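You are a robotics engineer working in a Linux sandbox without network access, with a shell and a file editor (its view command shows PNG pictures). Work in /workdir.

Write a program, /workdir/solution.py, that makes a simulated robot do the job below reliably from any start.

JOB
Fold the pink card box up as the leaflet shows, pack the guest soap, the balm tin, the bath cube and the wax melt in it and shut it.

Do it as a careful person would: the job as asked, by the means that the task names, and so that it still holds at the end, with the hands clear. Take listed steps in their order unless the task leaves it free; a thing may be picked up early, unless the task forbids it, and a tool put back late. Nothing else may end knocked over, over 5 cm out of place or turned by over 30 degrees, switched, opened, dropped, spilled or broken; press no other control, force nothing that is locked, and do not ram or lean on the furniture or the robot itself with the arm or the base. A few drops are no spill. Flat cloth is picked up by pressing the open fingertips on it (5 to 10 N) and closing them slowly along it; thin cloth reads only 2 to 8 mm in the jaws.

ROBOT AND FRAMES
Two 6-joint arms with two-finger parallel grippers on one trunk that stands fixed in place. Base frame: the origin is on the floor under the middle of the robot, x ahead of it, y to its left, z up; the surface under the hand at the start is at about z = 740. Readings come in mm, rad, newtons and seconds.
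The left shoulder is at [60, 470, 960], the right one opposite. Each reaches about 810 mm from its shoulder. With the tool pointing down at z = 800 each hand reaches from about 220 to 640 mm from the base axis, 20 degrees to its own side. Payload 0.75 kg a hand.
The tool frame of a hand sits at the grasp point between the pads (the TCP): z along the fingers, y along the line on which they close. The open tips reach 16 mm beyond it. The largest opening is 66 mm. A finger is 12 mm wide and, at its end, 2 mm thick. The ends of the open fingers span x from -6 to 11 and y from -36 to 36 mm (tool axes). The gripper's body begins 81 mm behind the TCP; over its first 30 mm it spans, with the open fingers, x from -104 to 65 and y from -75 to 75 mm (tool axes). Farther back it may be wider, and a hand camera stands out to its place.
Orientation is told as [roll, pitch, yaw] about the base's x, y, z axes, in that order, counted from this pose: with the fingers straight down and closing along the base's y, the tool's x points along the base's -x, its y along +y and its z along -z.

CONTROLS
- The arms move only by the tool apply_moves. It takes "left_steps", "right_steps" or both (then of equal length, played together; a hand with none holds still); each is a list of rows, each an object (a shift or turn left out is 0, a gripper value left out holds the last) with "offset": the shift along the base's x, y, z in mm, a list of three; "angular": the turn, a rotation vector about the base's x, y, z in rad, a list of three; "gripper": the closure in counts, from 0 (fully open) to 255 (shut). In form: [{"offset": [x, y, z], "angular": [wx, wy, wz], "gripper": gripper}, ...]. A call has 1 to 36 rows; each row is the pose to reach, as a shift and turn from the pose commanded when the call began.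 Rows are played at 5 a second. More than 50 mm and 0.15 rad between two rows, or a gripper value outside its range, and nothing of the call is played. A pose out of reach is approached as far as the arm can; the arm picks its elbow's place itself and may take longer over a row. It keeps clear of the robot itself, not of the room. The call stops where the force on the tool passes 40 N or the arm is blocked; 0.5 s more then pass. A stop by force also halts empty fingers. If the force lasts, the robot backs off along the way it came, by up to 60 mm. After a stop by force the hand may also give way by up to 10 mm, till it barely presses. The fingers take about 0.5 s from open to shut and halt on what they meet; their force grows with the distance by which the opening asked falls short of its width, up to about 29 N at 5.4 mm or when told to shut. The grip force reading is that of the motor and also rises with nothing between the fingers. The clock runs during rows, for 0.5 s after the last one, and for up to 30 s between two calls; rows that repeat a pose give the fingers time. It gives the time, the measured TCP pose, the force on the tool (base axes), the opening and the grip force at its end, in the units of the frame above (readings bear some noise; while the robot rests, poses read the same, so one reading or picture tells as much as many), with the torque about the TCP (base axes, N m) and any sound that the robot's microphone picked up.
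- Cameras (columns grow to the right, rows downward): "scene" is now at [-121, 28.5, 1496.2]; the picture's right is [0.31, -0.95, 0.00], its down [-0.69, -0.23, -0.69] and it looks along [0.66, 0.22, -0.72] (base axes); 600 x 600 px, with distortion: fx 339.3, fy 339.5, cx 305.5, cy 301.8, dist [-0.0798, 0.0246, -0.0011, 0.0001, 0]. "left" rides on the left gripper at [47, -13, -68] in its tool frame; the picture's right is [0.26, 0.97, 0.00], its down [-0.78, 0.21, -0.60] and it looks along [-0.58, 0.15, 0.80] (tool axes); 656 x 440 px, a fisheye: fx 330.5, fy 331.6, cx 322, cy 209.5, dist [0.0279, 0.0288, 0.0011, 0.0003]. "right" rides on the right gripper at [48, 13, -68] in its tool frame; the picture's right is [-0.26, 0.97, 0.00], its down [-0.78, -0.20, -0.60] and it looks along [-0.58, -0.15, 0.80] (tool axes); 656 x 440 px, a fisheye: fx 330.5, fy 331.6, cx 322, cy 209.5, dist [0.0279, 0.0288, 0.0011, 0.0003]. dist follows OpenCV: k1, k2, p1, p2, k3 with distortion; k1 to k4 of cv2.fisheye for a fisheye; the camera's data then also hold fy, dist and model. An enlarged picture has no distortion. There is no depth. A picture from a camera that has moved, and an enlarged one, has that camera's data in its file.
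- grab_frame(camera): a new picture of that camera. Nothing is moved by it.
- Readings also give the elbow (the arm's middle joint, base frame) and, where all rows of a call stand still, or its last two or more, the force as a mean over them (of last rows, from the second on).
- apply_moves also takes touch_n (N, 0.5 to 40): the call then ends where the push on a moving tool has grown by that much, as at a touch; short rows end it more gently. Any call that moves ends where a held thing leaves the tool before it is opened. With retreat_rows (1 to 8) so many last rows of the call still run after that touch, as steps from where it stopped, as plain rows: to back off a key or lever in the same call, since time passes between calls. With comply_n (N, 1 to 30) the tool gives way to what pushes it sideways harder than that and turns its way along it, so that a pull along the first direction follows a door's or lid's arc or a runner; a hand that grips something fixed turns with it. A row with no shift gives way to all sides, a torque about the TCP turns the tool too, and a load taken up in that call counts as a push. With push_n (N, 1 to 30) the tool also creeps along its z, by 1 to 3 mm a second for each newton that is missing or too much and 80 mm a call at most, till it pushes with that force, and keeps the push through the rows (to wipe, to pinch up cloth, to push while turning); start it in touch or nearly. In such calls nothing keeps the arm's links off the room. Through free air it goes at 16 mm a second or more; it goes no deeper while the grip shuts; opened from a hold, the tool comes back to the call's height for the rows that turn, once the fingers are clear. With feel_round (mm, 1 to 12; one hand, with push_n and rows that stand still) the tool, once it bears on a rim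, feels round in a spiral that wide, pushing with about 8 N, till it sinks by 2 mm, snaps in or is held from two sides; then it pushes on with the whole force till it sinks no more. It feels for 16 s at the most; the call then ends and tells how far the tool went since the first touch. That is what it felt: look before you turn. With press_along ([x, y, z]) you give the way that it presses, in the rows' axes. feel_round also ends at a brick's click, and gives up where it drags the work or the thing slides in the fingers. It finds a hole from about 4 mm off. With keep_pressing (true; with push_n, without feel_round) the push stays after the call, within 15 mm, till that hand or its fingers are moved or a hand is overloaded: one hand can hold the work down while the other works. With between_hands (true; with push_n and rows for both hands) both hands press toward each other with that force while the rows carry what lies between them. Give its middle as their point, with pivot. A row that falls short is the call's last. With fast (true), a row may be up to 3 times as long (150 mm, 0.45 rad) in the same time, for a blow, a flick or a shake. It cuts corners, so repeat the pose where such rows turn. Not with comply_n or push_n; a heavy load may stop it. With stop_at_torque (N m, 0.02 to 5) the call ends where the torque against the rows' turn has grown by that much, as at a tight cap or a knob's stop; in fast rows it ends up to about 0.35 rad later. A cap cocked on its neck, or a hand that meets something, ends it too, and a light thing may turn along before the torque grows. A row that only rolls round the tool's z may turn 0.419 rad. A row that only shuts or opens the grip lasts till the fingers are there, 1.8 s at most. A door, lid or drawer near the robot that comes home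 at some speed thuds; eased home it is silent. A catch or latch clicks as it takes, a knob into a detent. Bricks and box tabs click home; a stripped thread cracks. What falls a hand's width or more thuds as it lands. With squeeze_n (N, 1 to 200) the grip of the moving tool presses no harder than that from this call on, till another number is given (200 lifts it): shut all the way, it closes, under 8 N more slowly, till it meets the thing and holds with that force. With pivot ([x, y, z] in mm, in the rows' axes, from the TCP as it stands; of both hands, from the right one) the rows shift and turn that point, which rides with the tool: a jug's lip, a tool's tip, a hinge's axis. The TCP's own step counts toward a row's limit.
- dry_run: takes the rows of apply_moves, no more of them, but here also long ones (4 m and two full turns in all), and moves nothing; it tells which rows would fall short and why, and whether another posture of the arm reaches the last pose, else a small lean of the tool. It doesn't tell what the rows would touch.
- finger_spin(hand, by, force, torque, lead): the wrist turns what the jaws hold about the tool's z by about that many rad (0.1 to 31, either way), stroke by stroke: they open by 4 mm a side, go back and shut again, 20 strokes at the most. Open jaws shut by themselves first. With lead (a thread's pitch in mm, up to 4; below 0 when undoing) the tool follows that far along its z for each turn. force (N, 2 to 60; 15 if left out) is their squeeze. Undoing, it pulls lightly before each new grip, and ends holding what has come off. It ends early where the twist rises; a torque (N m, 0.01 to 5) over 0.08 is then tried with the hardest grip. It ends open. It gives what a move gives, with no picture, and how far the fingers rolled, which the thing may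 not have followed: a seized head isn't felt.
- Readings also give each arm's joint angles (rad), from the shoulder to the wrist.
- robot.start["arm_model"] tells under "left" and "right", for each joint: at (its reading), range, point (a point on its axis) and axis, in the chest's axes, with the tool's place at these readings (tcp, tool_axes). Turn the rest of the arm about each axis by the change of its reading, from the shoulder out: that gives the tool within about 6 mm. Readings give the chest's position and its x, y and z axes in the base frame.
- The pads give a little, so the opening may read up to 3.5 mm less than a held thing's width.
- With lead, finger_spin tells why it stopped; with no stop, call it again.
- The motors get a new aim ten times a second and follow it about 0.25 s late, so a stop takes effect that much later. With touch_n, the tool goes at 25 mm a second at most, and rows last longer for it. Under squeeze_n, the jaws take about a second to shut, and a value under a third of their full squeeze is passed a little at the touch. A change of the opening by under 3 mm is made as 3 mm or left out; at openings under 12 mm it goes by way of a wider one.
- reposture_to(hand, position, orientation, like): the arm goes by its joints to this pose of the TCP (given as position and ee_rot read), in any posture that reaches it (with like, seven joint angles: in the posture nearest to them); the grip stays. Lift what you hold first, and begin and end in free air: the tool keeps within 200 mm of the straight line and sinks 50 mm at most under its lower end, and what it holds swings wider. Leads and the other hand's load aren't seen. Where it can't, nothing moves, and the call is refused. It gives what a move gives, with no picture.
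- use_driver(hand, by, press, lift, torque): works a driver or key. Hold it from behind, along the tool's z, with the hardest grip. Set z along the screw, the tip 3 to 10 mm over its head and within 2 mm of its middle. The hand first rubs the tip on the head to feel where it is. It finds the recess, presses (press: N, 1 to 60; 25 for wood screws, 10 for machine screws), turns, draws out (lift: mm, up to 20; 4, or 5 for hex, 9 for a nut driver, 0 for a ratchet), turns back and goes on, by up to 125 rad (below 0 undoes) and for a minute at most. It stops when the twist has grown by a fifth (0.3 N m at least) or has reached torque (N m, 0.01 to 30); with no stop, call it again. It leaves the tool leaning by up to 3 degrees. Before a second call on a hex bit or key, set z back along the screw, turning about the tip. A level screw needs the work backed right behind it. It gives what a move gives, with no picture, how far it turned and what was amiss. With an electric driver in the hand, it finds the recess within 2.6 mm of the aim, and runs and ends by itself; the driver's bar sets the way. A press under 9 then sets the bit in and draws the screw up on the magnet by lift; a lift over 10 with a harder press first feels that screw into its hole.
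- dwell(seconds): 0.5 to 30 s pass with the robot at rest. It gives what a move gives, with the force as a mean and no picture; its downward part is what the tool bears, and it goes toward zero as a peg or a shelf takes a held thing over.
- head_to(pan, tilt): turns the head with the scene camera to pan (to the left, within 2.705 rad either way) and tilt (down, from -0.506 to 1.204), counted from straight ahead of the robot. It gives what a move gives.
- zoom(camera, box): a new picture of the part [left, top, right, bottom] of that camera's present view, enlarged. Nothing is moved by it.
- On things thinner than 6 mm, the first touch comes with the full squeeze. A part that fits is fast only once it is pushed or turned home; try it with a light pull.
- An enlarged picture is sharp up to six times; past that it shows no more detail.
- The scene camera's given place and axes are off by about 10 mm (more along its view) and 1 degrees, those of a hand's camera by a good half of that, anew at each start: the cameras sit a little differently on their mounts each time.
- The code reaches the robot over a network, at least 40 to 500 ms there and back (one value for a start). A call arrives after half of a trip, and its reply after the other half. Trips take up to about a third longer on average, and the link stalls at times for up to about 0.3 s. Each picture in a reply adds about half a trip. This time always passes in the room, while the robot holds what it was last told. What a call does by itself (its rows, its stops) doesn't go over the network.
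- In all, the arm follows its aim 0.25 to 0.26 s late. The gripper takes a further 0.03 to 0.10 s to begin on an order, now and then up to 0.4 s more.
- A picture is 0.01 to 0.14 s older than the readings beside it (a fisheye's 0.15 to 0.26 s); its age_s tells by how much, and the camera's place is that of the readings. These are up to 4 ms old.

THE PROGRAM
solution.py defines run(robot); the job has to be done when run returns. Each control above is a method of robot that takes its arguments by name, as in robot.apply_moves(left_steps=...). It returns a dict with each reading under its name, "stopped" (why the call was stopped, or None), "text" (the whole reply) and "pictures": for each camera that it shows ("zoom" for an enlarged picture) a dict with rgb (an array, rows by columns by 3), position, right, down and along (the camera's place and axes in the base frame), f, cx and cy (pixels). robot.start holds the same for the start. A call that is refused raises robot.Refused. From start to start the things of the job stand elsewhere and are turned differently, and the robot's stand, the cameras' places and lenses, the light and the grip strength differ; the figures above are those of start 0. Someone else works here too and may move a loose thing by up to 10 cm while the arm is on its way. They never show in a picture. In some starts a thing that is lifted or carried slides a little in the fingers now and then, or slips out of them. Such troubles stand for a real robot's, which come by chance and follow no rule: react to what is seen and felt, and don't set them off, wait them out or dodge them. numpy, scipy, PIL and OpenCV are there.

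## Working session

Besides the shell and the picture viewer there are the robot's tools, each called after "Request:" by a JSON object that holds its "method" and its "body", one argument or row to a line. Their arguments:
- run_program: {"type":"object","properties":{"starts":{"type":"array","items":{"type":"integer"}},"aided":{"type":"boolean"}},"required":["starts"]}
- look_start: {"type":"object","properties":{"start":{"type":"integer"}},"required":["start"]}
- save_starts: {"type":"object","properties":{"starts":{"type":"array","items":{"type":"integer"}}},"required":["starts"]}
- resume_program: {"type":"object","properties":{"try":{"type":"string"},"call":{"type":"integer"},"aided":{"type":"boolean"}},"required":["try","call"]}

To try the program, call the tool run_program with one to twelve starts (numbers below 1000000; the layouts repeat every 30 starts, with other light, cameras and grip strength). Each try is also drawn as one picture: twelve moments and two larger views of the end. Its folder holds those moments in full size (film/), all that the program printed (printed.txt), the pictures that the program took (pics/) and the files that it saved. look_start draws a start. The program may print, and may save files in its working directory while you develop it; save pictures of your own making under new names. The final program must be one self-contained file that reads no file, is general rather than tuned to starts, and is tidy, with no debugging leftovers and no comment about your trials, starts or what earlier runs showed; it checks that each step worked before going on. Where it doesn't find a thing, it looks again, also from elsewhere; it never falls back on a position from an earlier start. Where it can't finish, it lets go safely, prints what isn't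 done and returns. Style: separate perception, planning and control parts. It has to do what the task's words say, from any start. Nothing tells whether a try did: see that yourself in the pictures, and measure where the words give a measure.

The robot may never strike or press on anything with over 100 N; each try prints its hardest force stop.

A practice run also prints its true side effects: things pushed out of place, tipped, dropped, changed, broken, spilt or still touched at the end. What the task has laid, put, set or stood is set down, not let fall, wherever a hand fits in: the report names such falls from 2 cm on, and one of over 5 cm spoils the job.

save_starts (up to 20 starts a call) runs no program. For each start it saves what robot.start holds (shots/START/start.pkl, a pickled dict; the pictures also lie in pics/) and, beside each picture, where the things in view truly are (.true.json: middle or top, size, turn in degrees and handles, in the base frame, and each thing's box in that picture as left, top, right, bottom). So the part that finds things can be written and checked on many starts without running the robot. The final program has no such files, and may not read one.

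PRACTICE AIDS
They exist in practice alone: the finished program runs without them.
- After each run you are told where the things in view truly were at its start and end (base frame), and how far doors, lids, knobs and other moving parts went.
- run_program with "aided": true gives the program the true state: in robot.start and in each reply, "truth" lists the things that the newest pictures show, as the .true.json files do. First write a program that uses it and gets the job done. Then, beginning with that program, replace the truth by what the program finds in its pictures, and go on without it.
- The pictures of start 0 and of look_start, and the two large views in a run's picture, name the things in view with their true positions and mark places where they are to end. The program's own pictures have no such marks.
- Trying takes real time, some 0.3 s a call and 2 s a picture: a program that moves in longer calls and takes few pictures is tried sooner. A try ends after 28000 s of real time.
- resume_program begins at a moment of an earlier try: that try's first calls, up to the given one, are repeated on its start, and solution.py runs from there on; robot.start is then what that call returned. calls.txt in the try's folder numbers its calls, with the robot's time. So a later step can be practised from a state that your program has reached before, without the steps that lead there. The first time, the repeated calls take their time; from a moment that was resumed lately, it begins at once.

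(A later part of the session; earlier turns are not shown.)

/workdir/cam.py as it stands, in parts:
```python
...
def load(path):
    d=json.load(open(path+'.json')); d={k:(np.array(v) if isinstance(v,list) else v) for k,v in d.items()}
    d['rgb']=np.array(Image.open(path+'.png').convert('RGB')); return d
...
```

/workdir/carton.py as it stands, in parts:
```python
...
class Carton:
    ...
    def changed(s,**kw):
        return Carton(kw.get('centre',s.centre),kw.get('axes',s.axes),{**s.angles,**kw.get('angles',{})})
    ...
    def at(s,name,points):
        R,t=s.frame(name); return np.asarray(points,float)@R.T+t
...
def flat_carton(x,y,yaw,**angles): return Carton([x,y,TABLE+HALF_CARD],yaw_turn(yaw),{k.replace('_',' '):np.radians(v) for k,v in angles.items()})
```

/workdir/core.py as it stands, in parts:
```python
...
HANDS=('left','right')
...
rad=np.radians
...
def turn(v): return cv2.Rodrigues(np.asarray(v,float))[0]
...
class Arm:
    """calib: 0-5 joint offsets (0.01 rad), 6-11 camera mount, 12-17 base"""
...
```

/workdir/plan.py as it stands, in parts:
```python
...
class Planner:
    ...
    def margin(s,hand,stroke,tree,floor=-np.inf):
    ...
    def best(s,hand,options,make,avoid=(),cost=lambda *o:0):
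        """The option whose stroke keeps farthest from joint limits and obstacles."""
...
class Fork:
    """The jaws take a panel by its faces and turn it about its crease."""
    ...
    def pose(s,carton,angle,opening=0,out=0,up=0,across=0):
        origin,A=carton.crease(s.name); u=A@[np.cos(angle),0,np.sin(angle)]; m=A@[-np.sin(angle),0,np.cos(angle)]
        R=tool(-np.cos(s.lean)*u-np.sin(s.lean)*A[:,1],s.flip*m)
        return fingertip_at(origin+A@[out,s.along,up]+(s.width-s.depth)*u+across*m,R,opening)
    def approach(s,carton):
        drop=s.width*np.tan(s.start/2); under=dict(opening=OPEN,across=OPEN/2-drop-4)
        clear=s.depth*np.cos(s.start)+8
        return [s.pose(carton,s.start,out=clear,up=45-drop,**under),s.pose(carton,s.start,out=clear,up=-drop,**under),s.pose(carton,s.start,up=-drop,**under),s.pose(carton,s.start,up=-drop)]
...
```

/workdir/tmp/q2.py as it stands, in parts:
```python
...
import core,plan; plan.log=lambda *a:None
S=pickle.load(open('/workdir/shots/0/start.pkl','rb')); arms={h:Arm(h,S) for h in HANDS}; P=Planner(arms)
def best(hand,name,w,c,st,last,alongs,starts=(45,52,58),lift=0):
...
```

```bash
cd /workdir; cat plan.py; cat dev.py; cat job.py; cat sel.sh l.sh fake.py mont.py
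```

```text
from carton import *
from scipy.spatial import cKDTree
TIP=16.0
PAD_MIDDLE=2.0
PLATE_X,PLATE_Z=176.0,843.0
def box_points(x,y,z,gap=14):
    grid=np.stack(np.meshgrid(*[np.linspace(a,b,int((b-a)/gap)+2) for a,b in (x,y,z)],indexing='ij'),-1)
    shell=np.ones(grid.shape[:3],bool); shell[1:-1,1:-1,1:-1]=False
    return grid[shell]
BODY=np.vstack([box_points(*b) for b in (((-22,20),(-77,77),(-102,-77)),((-43,12),(-22,22),(-150,-90)),((-120,-62),(-25,25),(-145,-98)),((38,65),(-15,15),(-97,-60)),((-43,25),(-36,36),(-215,-145)))])
FINGER=np.array([(x,y,TIP-66*t) for t in np.linspace(0,1.35,12) for x in np.linspace(-5-25*min(t,1),7+20*min(t,1),3) for y in (6.5*min(t,1),2+25*min(t,1))])
def hand_points(pose,skip=0):
    p,R,opening=pose; finger=FINGER[FINGER[:,2]<=TIP-skip]+[0,opening/2,0]
    return np.vstack([finger,finger*[1,-1,1],BODY])@R.T+p
def panel_points(carton,names,gap=7):
    points=[]
    for name in names:
        outline=np.array(PANELS[name][3],np.float32); low,high=outline.min(0),outline.max(0)
        xs,ys=(np.linspace(a,b,int((b-a)/gap)+2) for a,b in zip(low,high))
        points.append(carton.at(name,[(x,y,0) for x in xs for y in ys if cv2.pointPolygonTest(outline,(float(x),float(y)),True)>-0.1]))
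    return np.vstack(points)
def swept(stroke): return np.vstack([hand_points(pose) for pose in stroke])
def leaning(lean,azimuth,yaw):
    """Tool axes with the wrist leaning toward the azimuth."""
    return turn(lean*np.array([-np.sin(azimuth),np.cos(azimuth),0]))@yaw_turn(yaw)@DOWNWARD
def fingertip_at(point,R,opening=0,finger=0):
    return point-R@[PAD_MIDDLE,finger*opening/2,TIP],R,opening
def touching(point,R,normal=UP):
    """The shut fingertips rest on a surface at this point."""
    corner=min(([x,y,TIP] for x in (-6,10) for y in (-2,2)),key=lambda c:R@c@normal)
    p=point-R@[PAD_MIDDLE,0,TIP]
    return p+normal*((point-p-R@corner)@normal),R,0
def shifted(pose,by,opening=None): return pose[0]+by,pose[1],pose[2] if opening is None else opening
def carried(pose,old,new):
    """The pose that goes along with a carton that is moved."""
    R=new.axes@old.axes.T
    return new.centre+R@(pose[0]-old.centre),R@pose[1],pose[2]
class Planner:
    def __init__(s,arms): s.arms=arms; s.fixed=np.zeros((0,3))
    def margin(s,hand,stroke,tree,floor=-np.inf):
        arm=s.arms[hand]; joints=[arm.joints_for(*pose[:2]) for pose in stroke]
        worst=min(30,150*min(room for _,room in joints))
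        if len(stroke)>1 and np.abs(np.diff([q for q,_ in joints],axis=0)).max()>2: return -100
        for pose in stroke:
            if worst<=floor: break
            P=hand_points(pose,skip=20)
            plate=np.maximum(P[:,0]-PLATE_X,P[:,2]-PLATE_Z)
            worst=min(worst,plate.min()+5,2.5*(P[-len(BODY):,2].min()-TABLE-3))
            if tree: worst=min(worst,1.5*(tree.query(P,distance_upper_bound=40)[0].min()-4))
        return worst
    def best(s,hand,options,make,avoid=(),cost=lambda *o:0):
        """The option whose stroke keeps farthest from joint limits and obstacles."""
        points=np.vstack([s.fixed,*avoid]); tree=cKDTree(points) if len(points) else None
        top,chosen=-np.inf,None
        for option in sorted(options,key=lambda o:cost(*o)):
            price=cost(*option); score=s.margin(hand,make(*option),tree,top+price)-price
            if score>top: top,chosen=score,option
        log('  plan',hand,np.round(chosen,2).tolist(),'margin %.0f'%(top+cost(*chosen)))
        return chosen
    def press(s,hand,spots,avoid=(),also=lambda pose:[]):
        """A pose for the shut fingertips on one of the spots."""
        side=np.pi/2*(1 if hand=='left' else -1)
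        options=[(i,rad(lean),side+rad(off),rad(roll)) for i in range(len(spots)) for lean in (0,20,30,38) for off in ((0,) if lean==0 else (-60,-30,0,30,60)) for roll in (0,90,180,270)]
        pose=lambda i,lean,azimuth,roll:touching(spots[i],leaning(lean,azimuth,azimuth+roll))
        return pose(*s.best(hand,options,lambda *o:[pose(*o),shifted(pose(*o),70*UP),*also(pose(*o))],avoid,lambda i,lean,*_:2*i+5*lean))
class Fork:
    """The jaws take a panel by its faces and turn it about its crease."""
    def __init__(s,name,width,along,start,lean,flip,depth=32):
        s.name,s.width,s.along,s.start,s.lean,s.flip,s.depth=name,width,along,start,lean,flip,depth
    def pose(s,carton,angle,opening=0,out=0,up=0,across=0):
        origin,A=carton.crease(s.name); u=A@[np.cos(angle),0,np.sin(angle)]; m=A@[-np.sin(angle),0,np.cos(angle)]
        R=tool(-np.cos(s.lean)*u-np.sin(s.lean)*A[:,1],s.flip*m)
        return fingertip_at(origin+A@[out,s.along,up]+(s.width-s.depth)*u+across*m,R,opening)
    def approach(s,carton):
        drop=s.width*np.tan(s.start/2); under=dict(opening=OPEN,across=OPEN/2-drop-4)
        clear=s.depth*np.cos(s.start)+8
        return [s.pose(carton,s.start,out=clear,up=45-drop,**under),s.pose(carton,s.start,out=clear,up=-drop,**under),s.pose(carton,s.start,up=-drop,**under),s.pose(carton,s.start,up=-drop)]
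    def straddle(s,carton):
        return [s.pose(carton,s.start,30,*((s.depth+14)*np.array([np.cos(s.start),np.sin(s.start)]))),s.pose(carton,s.start,30),s.pose(carton,s.start)]
    def arc(s,carton,first,last):
        return [s.pose(carton,a,up=1) for a in np.linspace(first,last,int(abs(last-first)/rad(12))+2)]
# dev only: call counting, checkpoints, truth-based eyes
import pickle,os,glob
from plan import *
from cam import project
NAMES={'right side':'near side','left side':'far side','right front ear':'near front ear','left front ear':'far front ear','right back ear':'near back ear','left back ear':'far back ear','right lid wing':'near wing','left lid wing':'far wing','lid flap':'flap'}
PIVOT={'near wing':(-92.1,-209.3),'far wing':(92.1,-209.3)}
class Counted:
    def __init__(s,robot,n=0): s.robot=robot; s.n=n; s.start=robot.start; s.Refused=robot.Refused
    def __getattr__(s,k):
        f=getattr(s.robot,k)
        def g(**kw): s.n+=1; return f(**kw)
        return g
def from_truth(truth,old):
    ang=dict(old.angles); P=[];Q=[]
    T={NAMES.get(t['name'][14:],t['name'][14:]):t for t in truth if t['name'].startswith('pink card box')}
    for k,t in T.items():
        if 'now' in t: ang[k]=rad(t['now'])
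    c=Carton([0,0,0],np.eye(3),ang)
    for k,t in T.items():
        if k=='': P.append([0,0,0]); Q.append(t['centre'])
        elif 'pivot' in t and (PANELS[k][0]=='base' or PANELS[k][0] in T): P.append(c.at(PANELS[k][0],[*PIVOT.get(k,PANELS[k][1]),0])); Q.append(t['pivot'])
    if len(P)<4: return old.changed(angles=ang)
    P=np.array(P,float);Q=np.array(Q,float); U,_,V=np.linalg.svd((Q-Q.mean(0)).T@(P-P.mean(0))); R=U@np.diag([1,1,np.linalg.det(U@V)])@V
    t=Q.mean(0)-R@P.mean(0)
    if t[2]<741.9 and R[2,2]>.9999: t[2]=741.4; R=yaw_turn(Carton(t,R).yaw())
    return Carton(t,R,ang)
def show(c):
    return f"({c.centre[0]:.0f},{c.centre[1]:.0f},{c.centre[2]-741.4:.0f}) th{np.degrees(c.yaw()):.1f} tilt({np.degrees(c.axes[2,0]):.0f},{np.degrees(c.axes[2,1]):.0f}) "+' '.join(f"{''.join(w[0] for w in k.split()) if ' ' in k else k}={np.degrees(v):.0f}" for k,v in c.angles.items() if abs(v)>.015)
class TruthEyes:
    def __init__(s,robot): s.scene={k:v for k,v in robot.start['pictures']['scene'].items() if k!='rgb'}
    def look(s,robot,old):
        u,v=project(s.scene,old.at('base',[0,-60,20])); r=robot.zoom(camera='scene',box=[int(u-125),int(v-125),int(u+125),int(v+125)])
        if 'truth' not in r: return old
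        s.truth=r['truth']; c=from_truth(r['truth'],old); log('   ',robot.n,show(c)); return c
from dev import *
PARK={'left':(np.array([330,330,930.]),leaning(rad(15),np.pi/2,0)),'right':(np.array([330,-450,930.]),leaning(rad(15),-np.pi/2,0))}
WIDTH={'side':51.2,'wing':43.5,'flap':41.9,'wall':48.8}
class Job:
    def __init__(s,robot):
        s.robot=robot; s.motion=Motion(robot); s.arms=s.motion.arms; s.plan=Planner(s.arms); s.eyes=TruthEyes(robot)
        s.carton=from_truth(robot.start.get('truth',[]),flat_carton(493,-20,rad(9)))
    def look(s,**expected):
        s.carton=s.eyes.look(s.robot,s.carton.changed(**expected)); return s.carton
    def tip(s,hand,finger=0):
        p,R=s.arms[hand].true_pose(); return p+R@[PAD_MIDDLE,finger*s.arms[hand].width/2,TIP]
    def lag(s,hand): log('    lag',hand[0],s.carton.axes.T@(s.arms[hand].true_pose()[0]-s.motion.goal(hand)[0]),np.degrees(s.carton.axes.T@turn_vector(s.arms[hand].true_pose()[1]@s.motion.goal(hand)[1].T)),'w',s.arms[hand].width)
    def travel(s,**goals):
        """Through free air, over the top of the carton, to these poses."""
        top=max(panel_points(s.carton,PANELS,40)[:,2].max()+35,820)
        def raised(pose): return shifted(pose,max(0,top-hand_points(pose)[:,2].min())*UP)
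        low={h:[raised(s.motion.goal(h))] for h in goals if hand_points(s.motion.goal(h))[:,2].min()<top-5}
        if low: s.motion.move(**low)
        s.motion.go(**{h:raised(g) for h,g in goals.items()})
        low={h:[g] for h,g in goals.items() if hand_points(g)[:,2].min()<top}
        if low: s.motion.move(**low)
    def park(s,*hands): s.travel(**{h:(*PARK[h],s.arms[h].opening) for h in hands})
    def hold(s,hand,pose,force):
        s.travel(**{hand:shifted(pose,25*UP)})
        s.motion.move(**{hand:[pose]},step=12)
        s.motion.move(**{hand:[pose]},force={hand:-force*UP})
    def drag(s,goal):
        for _ in range(3):
            c=s.carton
            if np.linalg.norm(c.centre-goal.centre)<12 and abs(wrap(c.yaw()-goal.yaw()))<rad(3): return
            spots={'left':(-30,45,HALF_CARD),'right':(0,-210,HALF_CARD)}
            poses={h:s.plan.press(h,[c.at('base',spot)],also=lambda pose:[carried(pose,c,goal)]) for h,spot in spots.items()}
            s.travel(**{h:shifted(p,25*UP) for h,p in poses.items()})
            s.motion.move(**{h:[p] for h,p in poses.items()},step=12)
            s.motion.move(**{h:[p] for h,p in poses.items()},force={h:-6*UP for h in HANDS})
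            ends={h:carried(p,c,goal) for h,p in poses.items()}
            s.motion.move(**{h:[p] for h,p in ends.items()},step=10,force={h:-6*UP+3*unit(ends[h][0]-poses[h][0]) for h in HANDS})
            for h in HANDS: s.lag(h)
            s.motion.move(**{h:[shifted(p,40*UP)] for h,p in ends.items()})
            s.carton=goal; s.park(*HANDS); s.look()
    def raise_lid(s):
        c=s.carton
        s.hold('left',s.plan.press('left',[c.at('base',[x,-60,HALF_CARD]) for x in (0,-30)]),18)
        for attempt in range(5):
            c=s.carton; inward=c.axes[:,1]; rest=c.angles['lid']
            if rest>rad(17): break
            height=c.at('flap',[0,-327.6,-HALF_CARD])[2]-TABLE
            tilt,depth=(rad(30),min(12,height-1)) if height>4 else (rad(10),0)
            R=tool(c.axes@[0,np.sin(tilt),-np.cos(tilt)],inward)
            def edge(t):
                bent=c.changed(angles={'back wall':rad(15)*np.tanh((t-rest)/rad(16)),'lid':t})
                return fingertip_at(bent.at('flap',[0,-327.6,-HALF_CARD])+depth*R[:,2],R,OPEN,-1)
            path=[edge(t) for t in rest+(rad(54)-rest)*np.linspace(0,1,14)**1.5]; out=-(9+depth)*inward
            s.travel(right=shifted(path[0],20*UP+out))
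            s.motion.move(right=[shifted(path[0],out)],step=8,force={'right':-2*UP*(depth==0)})
            push=(7 if depth==0 else 2)*inward
            s.motion.move(right=[path[0]],step=4,force={'right':push-UP*(depth==0)})
            s.motion.move(right=path[1:],step=25,force={'right':push})
            if depth: s.look()
            s.motion.move(right=path[-2:6:-1]+[shifted(path[7],-50*inward)],step=25); s.look()
        s.park(*HANDS); s.look()
    def level(s,c=None):
        c=c or s.carton; return c.changed(centre=[*c.centre[:2],TABLE+HALF_CARD],axes=yaw_turn(c.yaw()))
    def seesaw(s,left=0):
        """The right hand presses the raised lid down, which lifts the rest."""
        c=s.carton; spot=[0,-255,HALF_CARD]; flat=c.changed(angles={'lid':left})
        pose=s.plan.press('right',[flat.at('lid',spot)],avoid=[panel_points(c,['flap'])]); first=touching(c.at('lid',spot),pose[1])
        s.travel(right=shifted(first,15*UP)); s.motion.move(right=[first,pose],step=8,hold=1); s.lag('right')
    def take(s,hand,name,alongs,starts,last,stations=None,avoid=(),depth=32):
        c=s.carton; level=s.level(); stations=[st.changed(angles=c.angles) for st in stations or [level]]; width=WIDTH[name.split()[-1]]
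        def make(i,*o):
            f=Fork(name,width,*o,depth); return [f.pose(stations[i],last),f.pose(stations[i],rad(110)),f.pose(stations[i],rad(80)),f.pose(level,rad(80)),f.pose(level,f.start)]+f.approach(c)[:3]
        options=[(i,al,rad(st),rad(lean),flip) for i in range(len(stations)) for al in alongs for st in starts for lean in range(-35,36,7) for flip in (1,-1)]
        i,*option=s.plan.best(hand,options,make,avoid,lambda i,al,st,lean,flip:i+8*abs(lean)+20*st)
        f=Fork(name,width,*option,depth); f.station=stations[i]; f.last=last
        path=f.approach(c)
        s.travel(**{hand:path[0]}); s.motion.move(**{hand:path[1:3]},step=12); s.lag(hand); s.robot.grab_frame(camera=hand)
        s.motion.move(**{hand:[between(path[2],path[3],t)+(OPEN*(1-t),) for t in np.linspace(0,1,7)[1:]]},hold=1); s.lag(hand); s.robot.grab_frame(camera=hand)
        return f
    def pinch(s,hand,name,alongs,then,avoid=(),depth=30):
        c=s.carton; make=lambda al,lean,flip:Fork(name,WIDTH[name.split()[-1]],al,c.angles[name],lean,flip,depth)
        options=[(al,rad(lean),flip) for al in alongs for lean in range(-35,36,7) for flip in (1,-1)]
        f=make(*s.plan.best(hand,options,lambda *o:make(*o).straddle(c)[:2]+then(make(*o)),avoid,lambda al,lean,flip:8*abs(lean)))
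        path=f.straddle(c)
        s.travel(**{hand:path[0]}); s.motion.move(**{hand:path[1:2]},step=15); s.motion.move(**{hand:path[2:]},hold=1)
        return f
    def fold(s,hand,f):
        level=s.level(); station=f.station; rest=0.6*(f.last-rad(20))
        s.motion.move(**{hand:f.arc(level,f.start,rad(80))+f.arc(station,rad(80),f.last)},step=15,hold=1); s.lag(hand)
        s.carton=station; s.look()
        s.motion.move(**{hand:f.arc(station,f.last,rest)},step=20); s.look(angles={f.name:rest})
    def let_go(s,hand):
        pose=s.motion.goal(hand); opened=shifted(pose,0,22)
        s.motion.move(**{hand:[opened]},hold=1); s.motion.move(**{hand:[shifted(opened,-50*pose[1][:,2])]},step=20)
    def near_side(s):
        s.seesaw(); s.look(); stations=[flat_carton(x,-60,rad(yaw)) for x,yaw in ((390,0),(360,-10),(390,10))]
        s.fork=s.take('left','near side',(-60,-40),(45,52,58),rad(136),stations,[hand_points(s.motion.goal('right'))]); s.look()
        s.park('right')
        s.fold('left',s.fork); s.let_go('left'); s.park('left'); s.look()
    def far_side(s):
        c=flat_carton(385,-70,rad(-20)); angle=s.carton.angles['near side']
        lift=lambda f:[f.pose(c,angle,up=3),f.pose(c,angle-rad(18),up=1)]
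        s.motion.move(left=lift(s.pinch('left','near side',(-40,-15),lift)),step=15,hold=1); s.look(centre=c.centre,axes=c.axes)
        f=s.take('right','far side',(-50,-25,0),(45,52,58),rad(138),avoid=[hand_points(s.motion.goal('left'))]); s.look()
        s.let_go('left'); s.park('left')
        s.fold('right',f); s.let_go('right'); s.park('right'); s.look()
    def stages(s):
        return [('drag',lambda:(s.park(*HANDS),s.look(),s.drag(flat_carton(432,-60,rad(-5))))),('lid',s.raise_lid),('near',s.near_side),('far',s.far_side)]
def run(robot,first=None,last=None,src=None):
    robot=Counted(robot)
    if src:
        job=pickle.load(open(src if src[0]=='/' else glob.glob(f'/workdir/runs/{src}*/ck_{first}.pkl')[0],'rb')); robot.n=job.n; job.robot=job.motion.robot=robot
    else:
        job=Job(robot)
        for h,x in pickle.load(open('/workdir/tmp/cal_0.pkl','rb')).items(): job.arms[h].calib=x
    on=first is None
    for name,f in job.stages()+[('end',None)]:
        on=on or name==first
        if not on: continue
        job.n=robot.n; job.robot=job.motion.robot=job.motion.reply=None; pickle.dump(job,open(f'ck_{name}.pkl','wb')); job.robot=job.motion.robot=robot
        log('==',name,'at call',robot.n)
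        if name==last or f is None: break
        f()
# sel.sh [SRC FIRST [LAST]] : write solution.py, dry-run it
cd /workdir
python3 - "$@" <<'P'
import sys
a=[x if x!='-' else None for x in sys.argv[1:]]+[None]*3
open('solution.py','w').write(f"import sys; sys.path.insert(0,'/workdir')\nimport job\ndef run(robot): job.run(robot,{a[1]!r},{a[2]!r},{a[0]!r})\n")
P
python3 fake.py "$@"
d=$(ls -d /workdir/runs/* | sort -t/ -k4 -n | tail -1); echo $d; cat $d/log.txt
# offline dry run of solution.py with a perfectly tracking arm (checks reach and typos)
import sys,pickle,os,runpy,copy; sys.path.insert(0,'/workdir')
from core import *
from scipy.spatial.transform import Rotation as Rot
class Fake:
    class Refused(Exception): pass
    def __init__(s,n,box=None):
        s.start=pickle.load(open(f'/workdir/shots/{n}/start.pkl','rb')); s.r=dict(s.start); s.r['text']=''; s.r['stopped']=None
        s.a={h:Arm(h,s.start) for h in HANDS}; s.cmd={h:s.a[h].sent for h in HANDS}; s.box=box
    def apply_moves(s,**k):
        for h in HANDS:
            if h+'_steps' not in k: continue
            p0,R0=s.cmd[h]; a=s.a[h]
            for row in k[h+'_steps']:
                p,R=p0+row['offset'],turn(row['angular'])@R0; a.q=a.chain.inverse(p,R)[0]
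            s.cmd[h]=(p,R); a.q=a.q+SAG*a.chain.gravity(a.q); q=np.zeros(7); q[JOINTS]=a.q; p,R=a.chain.forward(a.q)[:2]
            s.r[h+'_joint angles']=q; s.r[h+'_position']=p; s.r[h+'_ee_rot']=Rot.from_matrix(R@DOWNWARD.T).as_euler('xyz')
        return dict(s.r)
    def zoom(s,**k):
        r=dict(s.r); r['pictures']=dict(r['pictures'],zoom=r['pictures']['scene'])
        if s.box: r['truth']=[{'name':'pink card box','centre':[s.box[0],s.box[1],741],'yaw':s.box[2]-180,'tilt':0}]
        return r
    grab_frame=zoom
    def dwell(s,**k): return dict(s.r)
if __name__=='__main__':
    os.chdir('/workdir/tmp'); import job
    a=[x if x!='-' else None for x in sys.argv[1:]]+[None]*3; f=Fake(0); o=job.pickle.load
    if a[0]:
        src=job.glob.glob(f'/workdir/runs/{a[0]}*/ck_{a[1]}.pkl')[0]; j=o(open(src,'rb')); f.cmd={h:j.arms[h].sent for h in HANDS}
        for h in HANDS: f.apply_moves(**{h+'_steps':[{'offset':np.zeros(3),'angular':np.zeros(3)}]})
    try: job.run(f,a[1],a[2],a[0])
    finally: os.system("grep -E '!!|plan|==' log.txt; echo fake done")
import sys,glob,os
from PIL import Image, ImageDraw
# mont.py RUN [cols] [size] [from] [to] [filter]
run=sys.argv[1]
d=sorted(glob.glob(f'/workdir/runs/{run}*'))[-1] if run!='last' else sorted(glob.glob('/workdir/runs/*'),key=lambda p:(int(os.path.basename(p).split('_')[0]),p))[-1]
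cols=int(sys.argv[2]) if len(sys.argv)>2 else 4; S=int(sys.argv[3]) if len(sys.argv)>3 else 400
fs=[f for f in sorted(glob.glob(d+'/pics/*.png'),key=lambda f:int(os.path.basename(f).split('_')[0])) if not os.path.basename(f).startswith('000')]
if len(sys.argv)>6: fs=[f for f in fs if any(k in os.path.basename(f) for k in sys.argv[6].split(','))]
if len(sys.argv)>5: fs=fs[int(sys.argv[4]):int(sys.argv[5]) or None]
W=Image.new('RGB',(cols*S,((len(fs)+cols-1)//cols)*S))
for i,f in enumerate(fs):
    im=Image.open(f).convert('RGB'); im.thumbnail((S,S),Image.LANCZOS) if max(im.size)>S else None
    ImageDraw.Draw(im).text((3,3),os.path.basename(f)[:-4],fill=(255,255,0))
    W.paste(im,((i%cols)*S,(i//cols)*S))
W.save('/workdir/tmp/a.png'); print(d,len(fs))
```

View /workdir/start0/pics/000_scene.png

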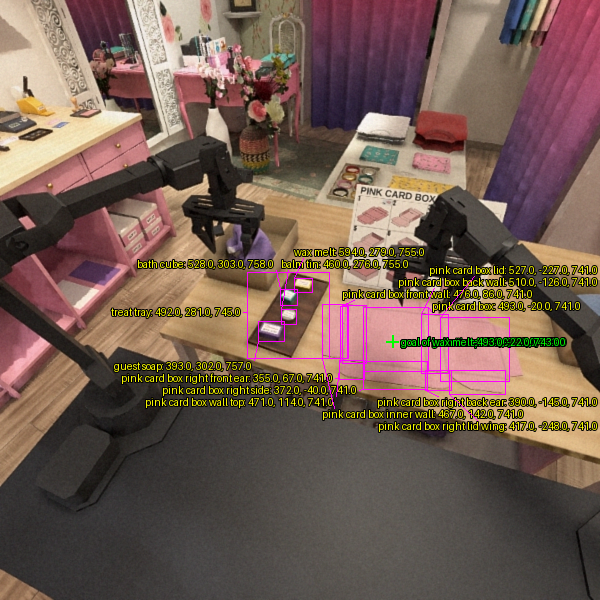

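```bash
cd /workdir; sh l.sh; cat runs/029_start0/log.txt | tail -30; python3 - <<'P'
import json,glob
for f in sorted(glob.glob('shots/0/pics/*.true.json'))[:3]:
    t=json.load(open(f))
    for x in (t if isinstance(t,list) else t.get('things',t))[:4]: print(x)
    break
P
```

```text
/workdir/runs/031_start0
== near at call 66
  plan right [0.0, 0.0, -1.57, 3.14] margin 2
    lag r [0.5 0.1 0.1] [-0.  -0.1  0.2] w 0.0
    70 (433,-58,21) th-3.4 tilt(0,9) bw=-1 lid=11 flap=1
  plan left [0.0, -60.0, 1.01, -0.37, 1.0] margin 7
    lag l [ 0.4  1.6 -0.4] [-0.1  0.4  0.4] w 65.6
    lag l [ 2.6  1.2 -0.2] [-0.3  0.2  0.5] w 4.0
    77 (438,-59,3) th-4.2 tilt(0,0) bw=-2 lid=3 flap=1 ns=51 nfe=2
  !! room left 0.09 [ 62.4  37.  101.3 -44.9  14.6   1.5]
    lag l [ 1.8 -0.5  2.5] [-0.2 -0.  -0.1] w 3.6
    81 (394,-59,0) th0.7 tilt(0,0) lid=11 flap=1 fs=1 ns=129
    83 (393,-56,0) th1.6 tilt(0,0) lid=11 flap=1 fs=1 ns=70
    88 (393,-56,0) th1.5 tilt(0,0) lid=9 flap=1 fs=1 ns=70
== far at call 88
  plan left [-40.0, -0.24, 1.0] margin -0
    94 (390,-68,0) th-18.8 tilt(0,0) lid=9 flap=1 fs=1 ns=52
  plan right [0.0, -50.0, 1.01, -0.37, 1.0] margin 12
    lag r [23.5  2.1 29.3] [ 3.  -2.2 -1.7] w 64.8
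    lag r [32.2 -9.8 15.4] [ 1.7 -2.2 -2.9] w 0.0
    101 (383,-72,0) th-20.8 tilt(0,0) lid=9 flap=1 fbe=2 ns=52
  text: left hand out of reach, approached as far as the arm can: row 1 (row 1: the arm would meet the robot's body; short by 7.0 mm and 0.0 rad)
  !! STOPPED None
  !! room right 0.09 [ 40.8  33.6 104.9 -17.9  13.8 -15.8]
  !! room right 0.07 [ 43.4  33.6 107.5 -50.3  12.7  16.2]
    lag r [ 0.7 -0.8 -0.6] [-0.3 -0.   0.1] w 0.0
    107 (361,-59,0) th-20.9 tilt(0,0) lid=9 flap=1 fbe=1 fw=1 ns=68
  !! room right 0.08 [ 43.7  33.6 107.8 -54.9  12.9  20.7]
  !! room right 0.08 [ 41.2  33.6 105.4 -22.9  13.3 -10.8]
    109 (361,-59,0) th-20.9 tilt(0,0) lid=9 flap=1 fbe=1 fw=1 ns=68
    114 (361,-59,0) th-21.0 tilt(0,0) lid=9 flap=1 fbe=1 fw=1 ns=68 nw=-1
== end at call 114
== lid at call 20
  plan left [1.0, 0.66, 2.09, 3.14] margin 29
    31 (435,-59,0) th-3.3 tilt(0,0) lid=7 flap=1
    37 (435,-59,0) th-3.3 tilt(0,0) bw=15 lid=45 flap=2
    39 (435,-59,0) th-3.4 tilt(0,0) lid=13 flap=1
    45 (435,-59,0) th-3.3 tilt(0,0) bw=14 lid=46 flap=2
    47 (435,-59,0) th-3.3 tilt(0,0) lid=15 flap=1
    53 (435,-59,0) th-3.3 tilt(0,0) bw=13 lid=48 flap=2
    55 (435,-59,0) th-3.3 tilt(0,0) lid=16 flap=1
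    61 (435,-59,0) th-3.3 tilt(0,0) bw=13 lid=47 flap=2
    63 (435,-59,0) th-3.3 tilt(0,0) lid=17 flap=1
    66 (433,-56,0) th-3.5 tilt(0,0) lid=17 flap=1
== near at call 66
{'name': 'pink card box', 'centre': [493.0, -20.0, 741.0], 'size': [193.0, 163.0, 3.0], 'yaw': -171.0, 'tilt': 0, 'foot_top_z': [740.0, 743.0], 'box': [-47, -33, 115, 156]}
{'name': 'guest soap', 'centre': [393.0, 302.0, 757.0], 'size': [60.0, 40.0, 22.0], 'yaw': -89.0, 'tilt': 0, 'foot_top_z': [746.0, 768.0], 'box': [226, 31, 290, 85]}
{'name': 'pink card box inside', 'top': [493.0, -22.0, 743.0], 'size': [166.0, 126.0], 'yaw': -171.0}
{'name': 'balm tin', 'centre': [460.0, 276.0, 755.0], 'size': [42.0, 42.0, 19.0], 'yaw': -93.0, 'tilt': 0, 'foot_top_z': [746.0, 765.0], 'box': [204, 85, 243, 126]}
```

```bash
cd /workdir
cat > tmp/q3.py <<'E'
import sys,pickle; sys.path.insert(0,'/workdir')
import core; core.log=lambda *a:None
from plan import *
import plan; plan.log=core.log
st=pickle.load(open('/workdir/shots/0/start.pkl','rb')); arms={h:Arm(h,st) for h in HANDS}; P=Planner(arms)
def tilted(c,t):
    R=turn(c.axes[:,0]*t); piv=c.at('base',[0,-132.6,0]); return c.changed(centre=piv+R@(c.centre-piv),axes=R@c.axes)
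def search(hand,name,width,alongs,stations,last=136,grasp=True,arc=True):
    for x,y,th in stations:
        c=flat_carton(x,y,rad(th)); t=tilted(c,rad(9)); best=(-99,)
        for al in alongs:
          for start in (45,52,58):
            for lean in range(-42,43,7):
              for flip in (1,-1):
                f=Fork(name,width,al,rad(start),rad(lean),flip)
                s=[f.pose(c,rad(a)) for a in ((last,120,100,80) if arc else ())+(65,start)]+(f.approach(t)[:3] if grasp else [])
                m=P.margin(hand,s,None,best[0])
                if m>best[0]: best=(round(m),al,start,lean,flip)
        print(name,hand,(x,y,th),best)
if __name__=='__main__':
    search('left','far side',51.2,(60,),[(x,y,th) for x in (350,380,410) for y in (-60,) for th in (0,10,20,30)])
    search('left','near side',51.2,(-60,),[(x,y,th) for x in (390,410,430) for y in (-60,) for th in (-20,-10,0,10,20)])
E
python3 tmp/q3.py
```

```text
far side left (350, -60, 0) (-80, 60, 58, 28, -1)
far side left (350, -60, 10) (-34, 60, 58, 28, -1)
far side left (350, -60, 20) (19, 60, 58, 28, -1)
far side left (350, -60, 30) (27, 60, 58, 21, -1)
far side left (380, -60, 0) (-59, 60, 58, 42, 1)
far side left (380, -60, 10) (-60, 60, 58, 28, -1)
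far side left (380, -60, 20) (3, 60, 58, 28, -1)
far side left (380, -60, 30) (23, 60, 58, 21, -1)
far side left (410, -60, 0) (-86, 60, 58, 42, 1)
far side left (410, -60, 10) (-63, 60, 58, 35, -1)
far side left (410, -60, 20) (-39, 60, 58, 28, -1)
far side left (410, -60, 30) (19, 60, 58, 28, -1)
near side left (390, -60, -20) (-12, -60, 58, -35, -1)
near side left (390, -60, -10) (-19, -60, 58, -21, 1)
near side left (390, -60, 0) (-29, -60, 58, -28, 1)
near side left (390, -60, 10) (-35, -60, 58, -21, 1)
near side left (390, -60, 20) (-36, -60, 58, 0, 1)
near side left (410, -60, -20) (-13, -60, 58, -35, -1)
near side left (410, -60, -10) (-17, -60, 58, -42, -1)
near side left (410, -60, 0) (-16, -60, 58, -28, 1)
near side left (410, -60, 10) (-22, -60, 58, -21, 1)
near side left (410, -60, 20) (-25, -60, 58, -7, 1)
near side left (430, -60, -20) (-17, -60, 58, -42, -1)
near side left (430, -60, -10) (-17, -60, 58, -42, -1)
near side left (430, -60, 0) (-3, -60, 58, -28, 1)
near side left (430, -60, 10) (-9, -60, 58, -14, 1)
near side left (430, -60, 20) (-11, -60, 58, -7, 1)
```

```bash
cd /workdir; cat > tmp/q4.py <<'E'
import sys; sys.path.insert(0,'/workdir/tmp')
from q3 import *
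def search(hand,name,width,alongs,stations,last=136):
    for x,y,th in stations:
        c=flat_carton(x,y,rad(th)); best=(-99,)
        for al in alongs:
          for start in (45,52,58):
            for lean in range(-42,43,7):
              for flip in (1,-1):
                f=Fork(name,width,al,rad(start),rad(lean),flip); drop=width*np.tan(f.start/2)
                up=c.changed(centre=c.centre+drop*UP)
                s=[f.pose(c,rad(a),up=1) for a in (last,120,100,80,65,start) if a<=last]+f.approach(up)[:3]
                m=P.margin(hand,s,None,best[0])
                if m>best[0]: best=(round(m),al,start,lean,flip)
        print(name,hand,(x,y,th),best)
if __name__=='__main__':
    search('right','near side',51.2,(0,50),[(x,y,th) for x in (340,380,420) for y in (-60,) for th in (20,30,40)])
    search('right','near wing',43.5,(0,30),[(x,y,th) for x in (340,380,420) for y in (0,) for th in (0,15,30)])
    search('right','far wing',43.5,(0,-30),[(x,y,th) for x in (340,380,420) for y in (0,) for th in (-30,-15,0,15)])
E
python3 tmp/q4.py
```

```text
near side right (340, -60, 20) (-26, 50, 58, 42, 1)
near side right (340, -60, 30) (1, 50, 58, 35, 1)
near side right (340, -60, 40) (20, 50, 58, 21, 1)
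near side right (380, -60, 20) (2, 50, 58, 35, 1)
near side right (380, -60, 30) (18, 50, 58, 21, 1)
near side right (380, -60, 40) (11, 0, 58, 28, 1)
near side right (420, -60, 20) (16, 50, 58, 28, 1)
near side right (420, -60, 30) (5, 50, 58, 28, 1)
near side right (420, -60, 40) (-10, 0, 45, 35, 1)
near wing right (340, 0, 0) (-46, 0, 58, 0, -1)
near wing right (340, 0, 15) (4, 30, 58, 21, 1)
near wing right (340, 0, 30) (23, 30, 45, 14, 1)
near wing right (380, 0, 0) (-28, 0, 58, -42, -1)
near wing right (380, 0, 15) (28, 30, 58, -7, -1)
near wing right (380, 0, 30) (3, 0, 58, 28, 1)
near wing right (420, 0, 0) (3, 30, 58, 28, 1)
near wing right (420, 0, 15) (19, 30, 58, -7, -1)
near wing right (420, 0, 30) (-28, 30, 58, -42, -1)
far wing right (340, 0, -30) (16, 0, 45, 21, 1)
far wing right (340, 0, -15) (30, 0, 45, 7, 1)
far wing right (340, 0, 0) (29, -30, 58, 0, 1)
far wing right (340, 0, 15) (-28, -30, 58, -42, -1)
far wing right (380, 0, -30) (27, 0, 45, 14, 1)
far wing right (380, 0, -15) (30, 0, 52, -7, 1)
far wing right (380, 0, 0) (3, -30, 58, -7, 1)
far wing right (380, 0, 15) (-55, 0, 58, -42, -1)
far wing right (420, 0, -30) (30, 0, 45, -7, 1)
far wing right (420, 0, -15) (30, 0, 58, -7, 1)
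far wing right (420, 0, 0) (-3, -30, 58, -28, -1)
far wing right (420, 0, 15) (-96, 0, 58, -42, -1)
```

```bash
cd /workdir; cat tmp/top.py; cat cam.py; ls tmp
```

```text
import sys,pickle,json; sys.path.insert(0,'/workdir')
from core import *
from cam import project
ims=[]
for n in range(30):
    S=pickle.load(open(f'/workdir/shots/{n}/start.pkl','rb')); pic=S['pictures']['scene']
    s=3.0; yy,xx=np.meshgrid(np.arange(450,-510,-s),np.arange(780,100,-s))
    P=np.stack([xx,yy,740+0*xx],-1); uv=np.array(project(pic,P.reshape(-1,3))); uv=uv.reshape(*xx.shape,2) if uv.shape[-1]==2 else uv.T.reshape(*xx.shape,2)
    im=cv2.remap(np.asarray(pic['rgb']),uv[...,0].astype('f4'),uv[...,1].astype('f4'),cv2.INTER_LINEAR)
    for x in (200,300,400,500,600,700): cv2.line(im,(0,int((780-x)/s)),(320,int((780-x)/s)),(0,255,255) if x==400 else (0,140,200),1)
    for y in (-200,0,200): cv2.line(im,(int((450-y)/s),0),(int((450-y)/s),240),(0,255,255) if y==0 else (0,140,200),1)
    cv2.putText(im,str(n),(3,16),0,.6,(255,255,0),2); ims.append(im)
cv2.imwrite('/workdir/tmp/a.png',np.vstack([np.hstack(ims[i:i+5]) for i in range(0,30,5)])[...,::-1])
a=Arm('right',S); p,R,P,A=a.chain.forward(np.zeros(6)); np.set_printoptions(suppress=True,precision=3); print(p,R,P,A,sep='\n')
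import numpy as np, cv2, json
from PIL import Image
def load(path):
    d=json.load(open(path+'.json')); d={k:(np.array(v) if isinstance(v,list) else v) for k,v in d.items()}
    d['rgb']=np.array(Image.open(path+'.png').convert('RGB')); return d
def project(pic,P,R=None,t=None):
    P=np.asarray(P,float)
    if R is None: R=np.array([pic['right'],pic['down'],pic['along']]).T; t=pic['position']
    q=(P-t)@R
    fx=pic['f']; fy=pic.get('fy',fx); m=pic.get('model'); k=pic.get('dist')
    if m=='fisheye':
        r=np.hypot(q[...,0],q[...,1])+1e-12; th=np.arctan2(r,q[...,2]); t2=th*th
        s=th*(1+t2*(k[0]+t2*(k[1]+t2*(k[2]+t2*k[3]))))/r
        x,y=q[...,0]*s,q[...,1]*s
    else:
        x,y=q[...,0]/q[...,2],q[...,1]/q[...,2]
        if m=='radial':
            r2=x*x+y*y; s=1+r2*(k[0]+r2*(k[1]+r2*k[4]))
            x,y=x*s+2*k[2]*x*y+k[3]*(r2+2*x*x), y*s+k[2]*(r2+2*y*y)+2*k[3]*x*y
    return np.stack([fx*x+pic['cx'],fy*y+pic['cy']],-1)
a.png
b.png
cal_0.pkl
cal_3.pkl
ck_drag.pkl
ck_end.pkl
ck_far.pkl
ck_lid.pkl
ck_near.pkl
fit_008_start0.pkl
fit_008_start3.pkl
fitk.py
grip.pkl
log.txt
ov0.png
ov1.png
ov2.png
q1.py
q2.py
q3.py
q4.py
rec.pkl
sil.py
top.py
```

```bash
cd /workdir; python3 tmp/top.py >/dev/null
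```

```text
(no output)
```

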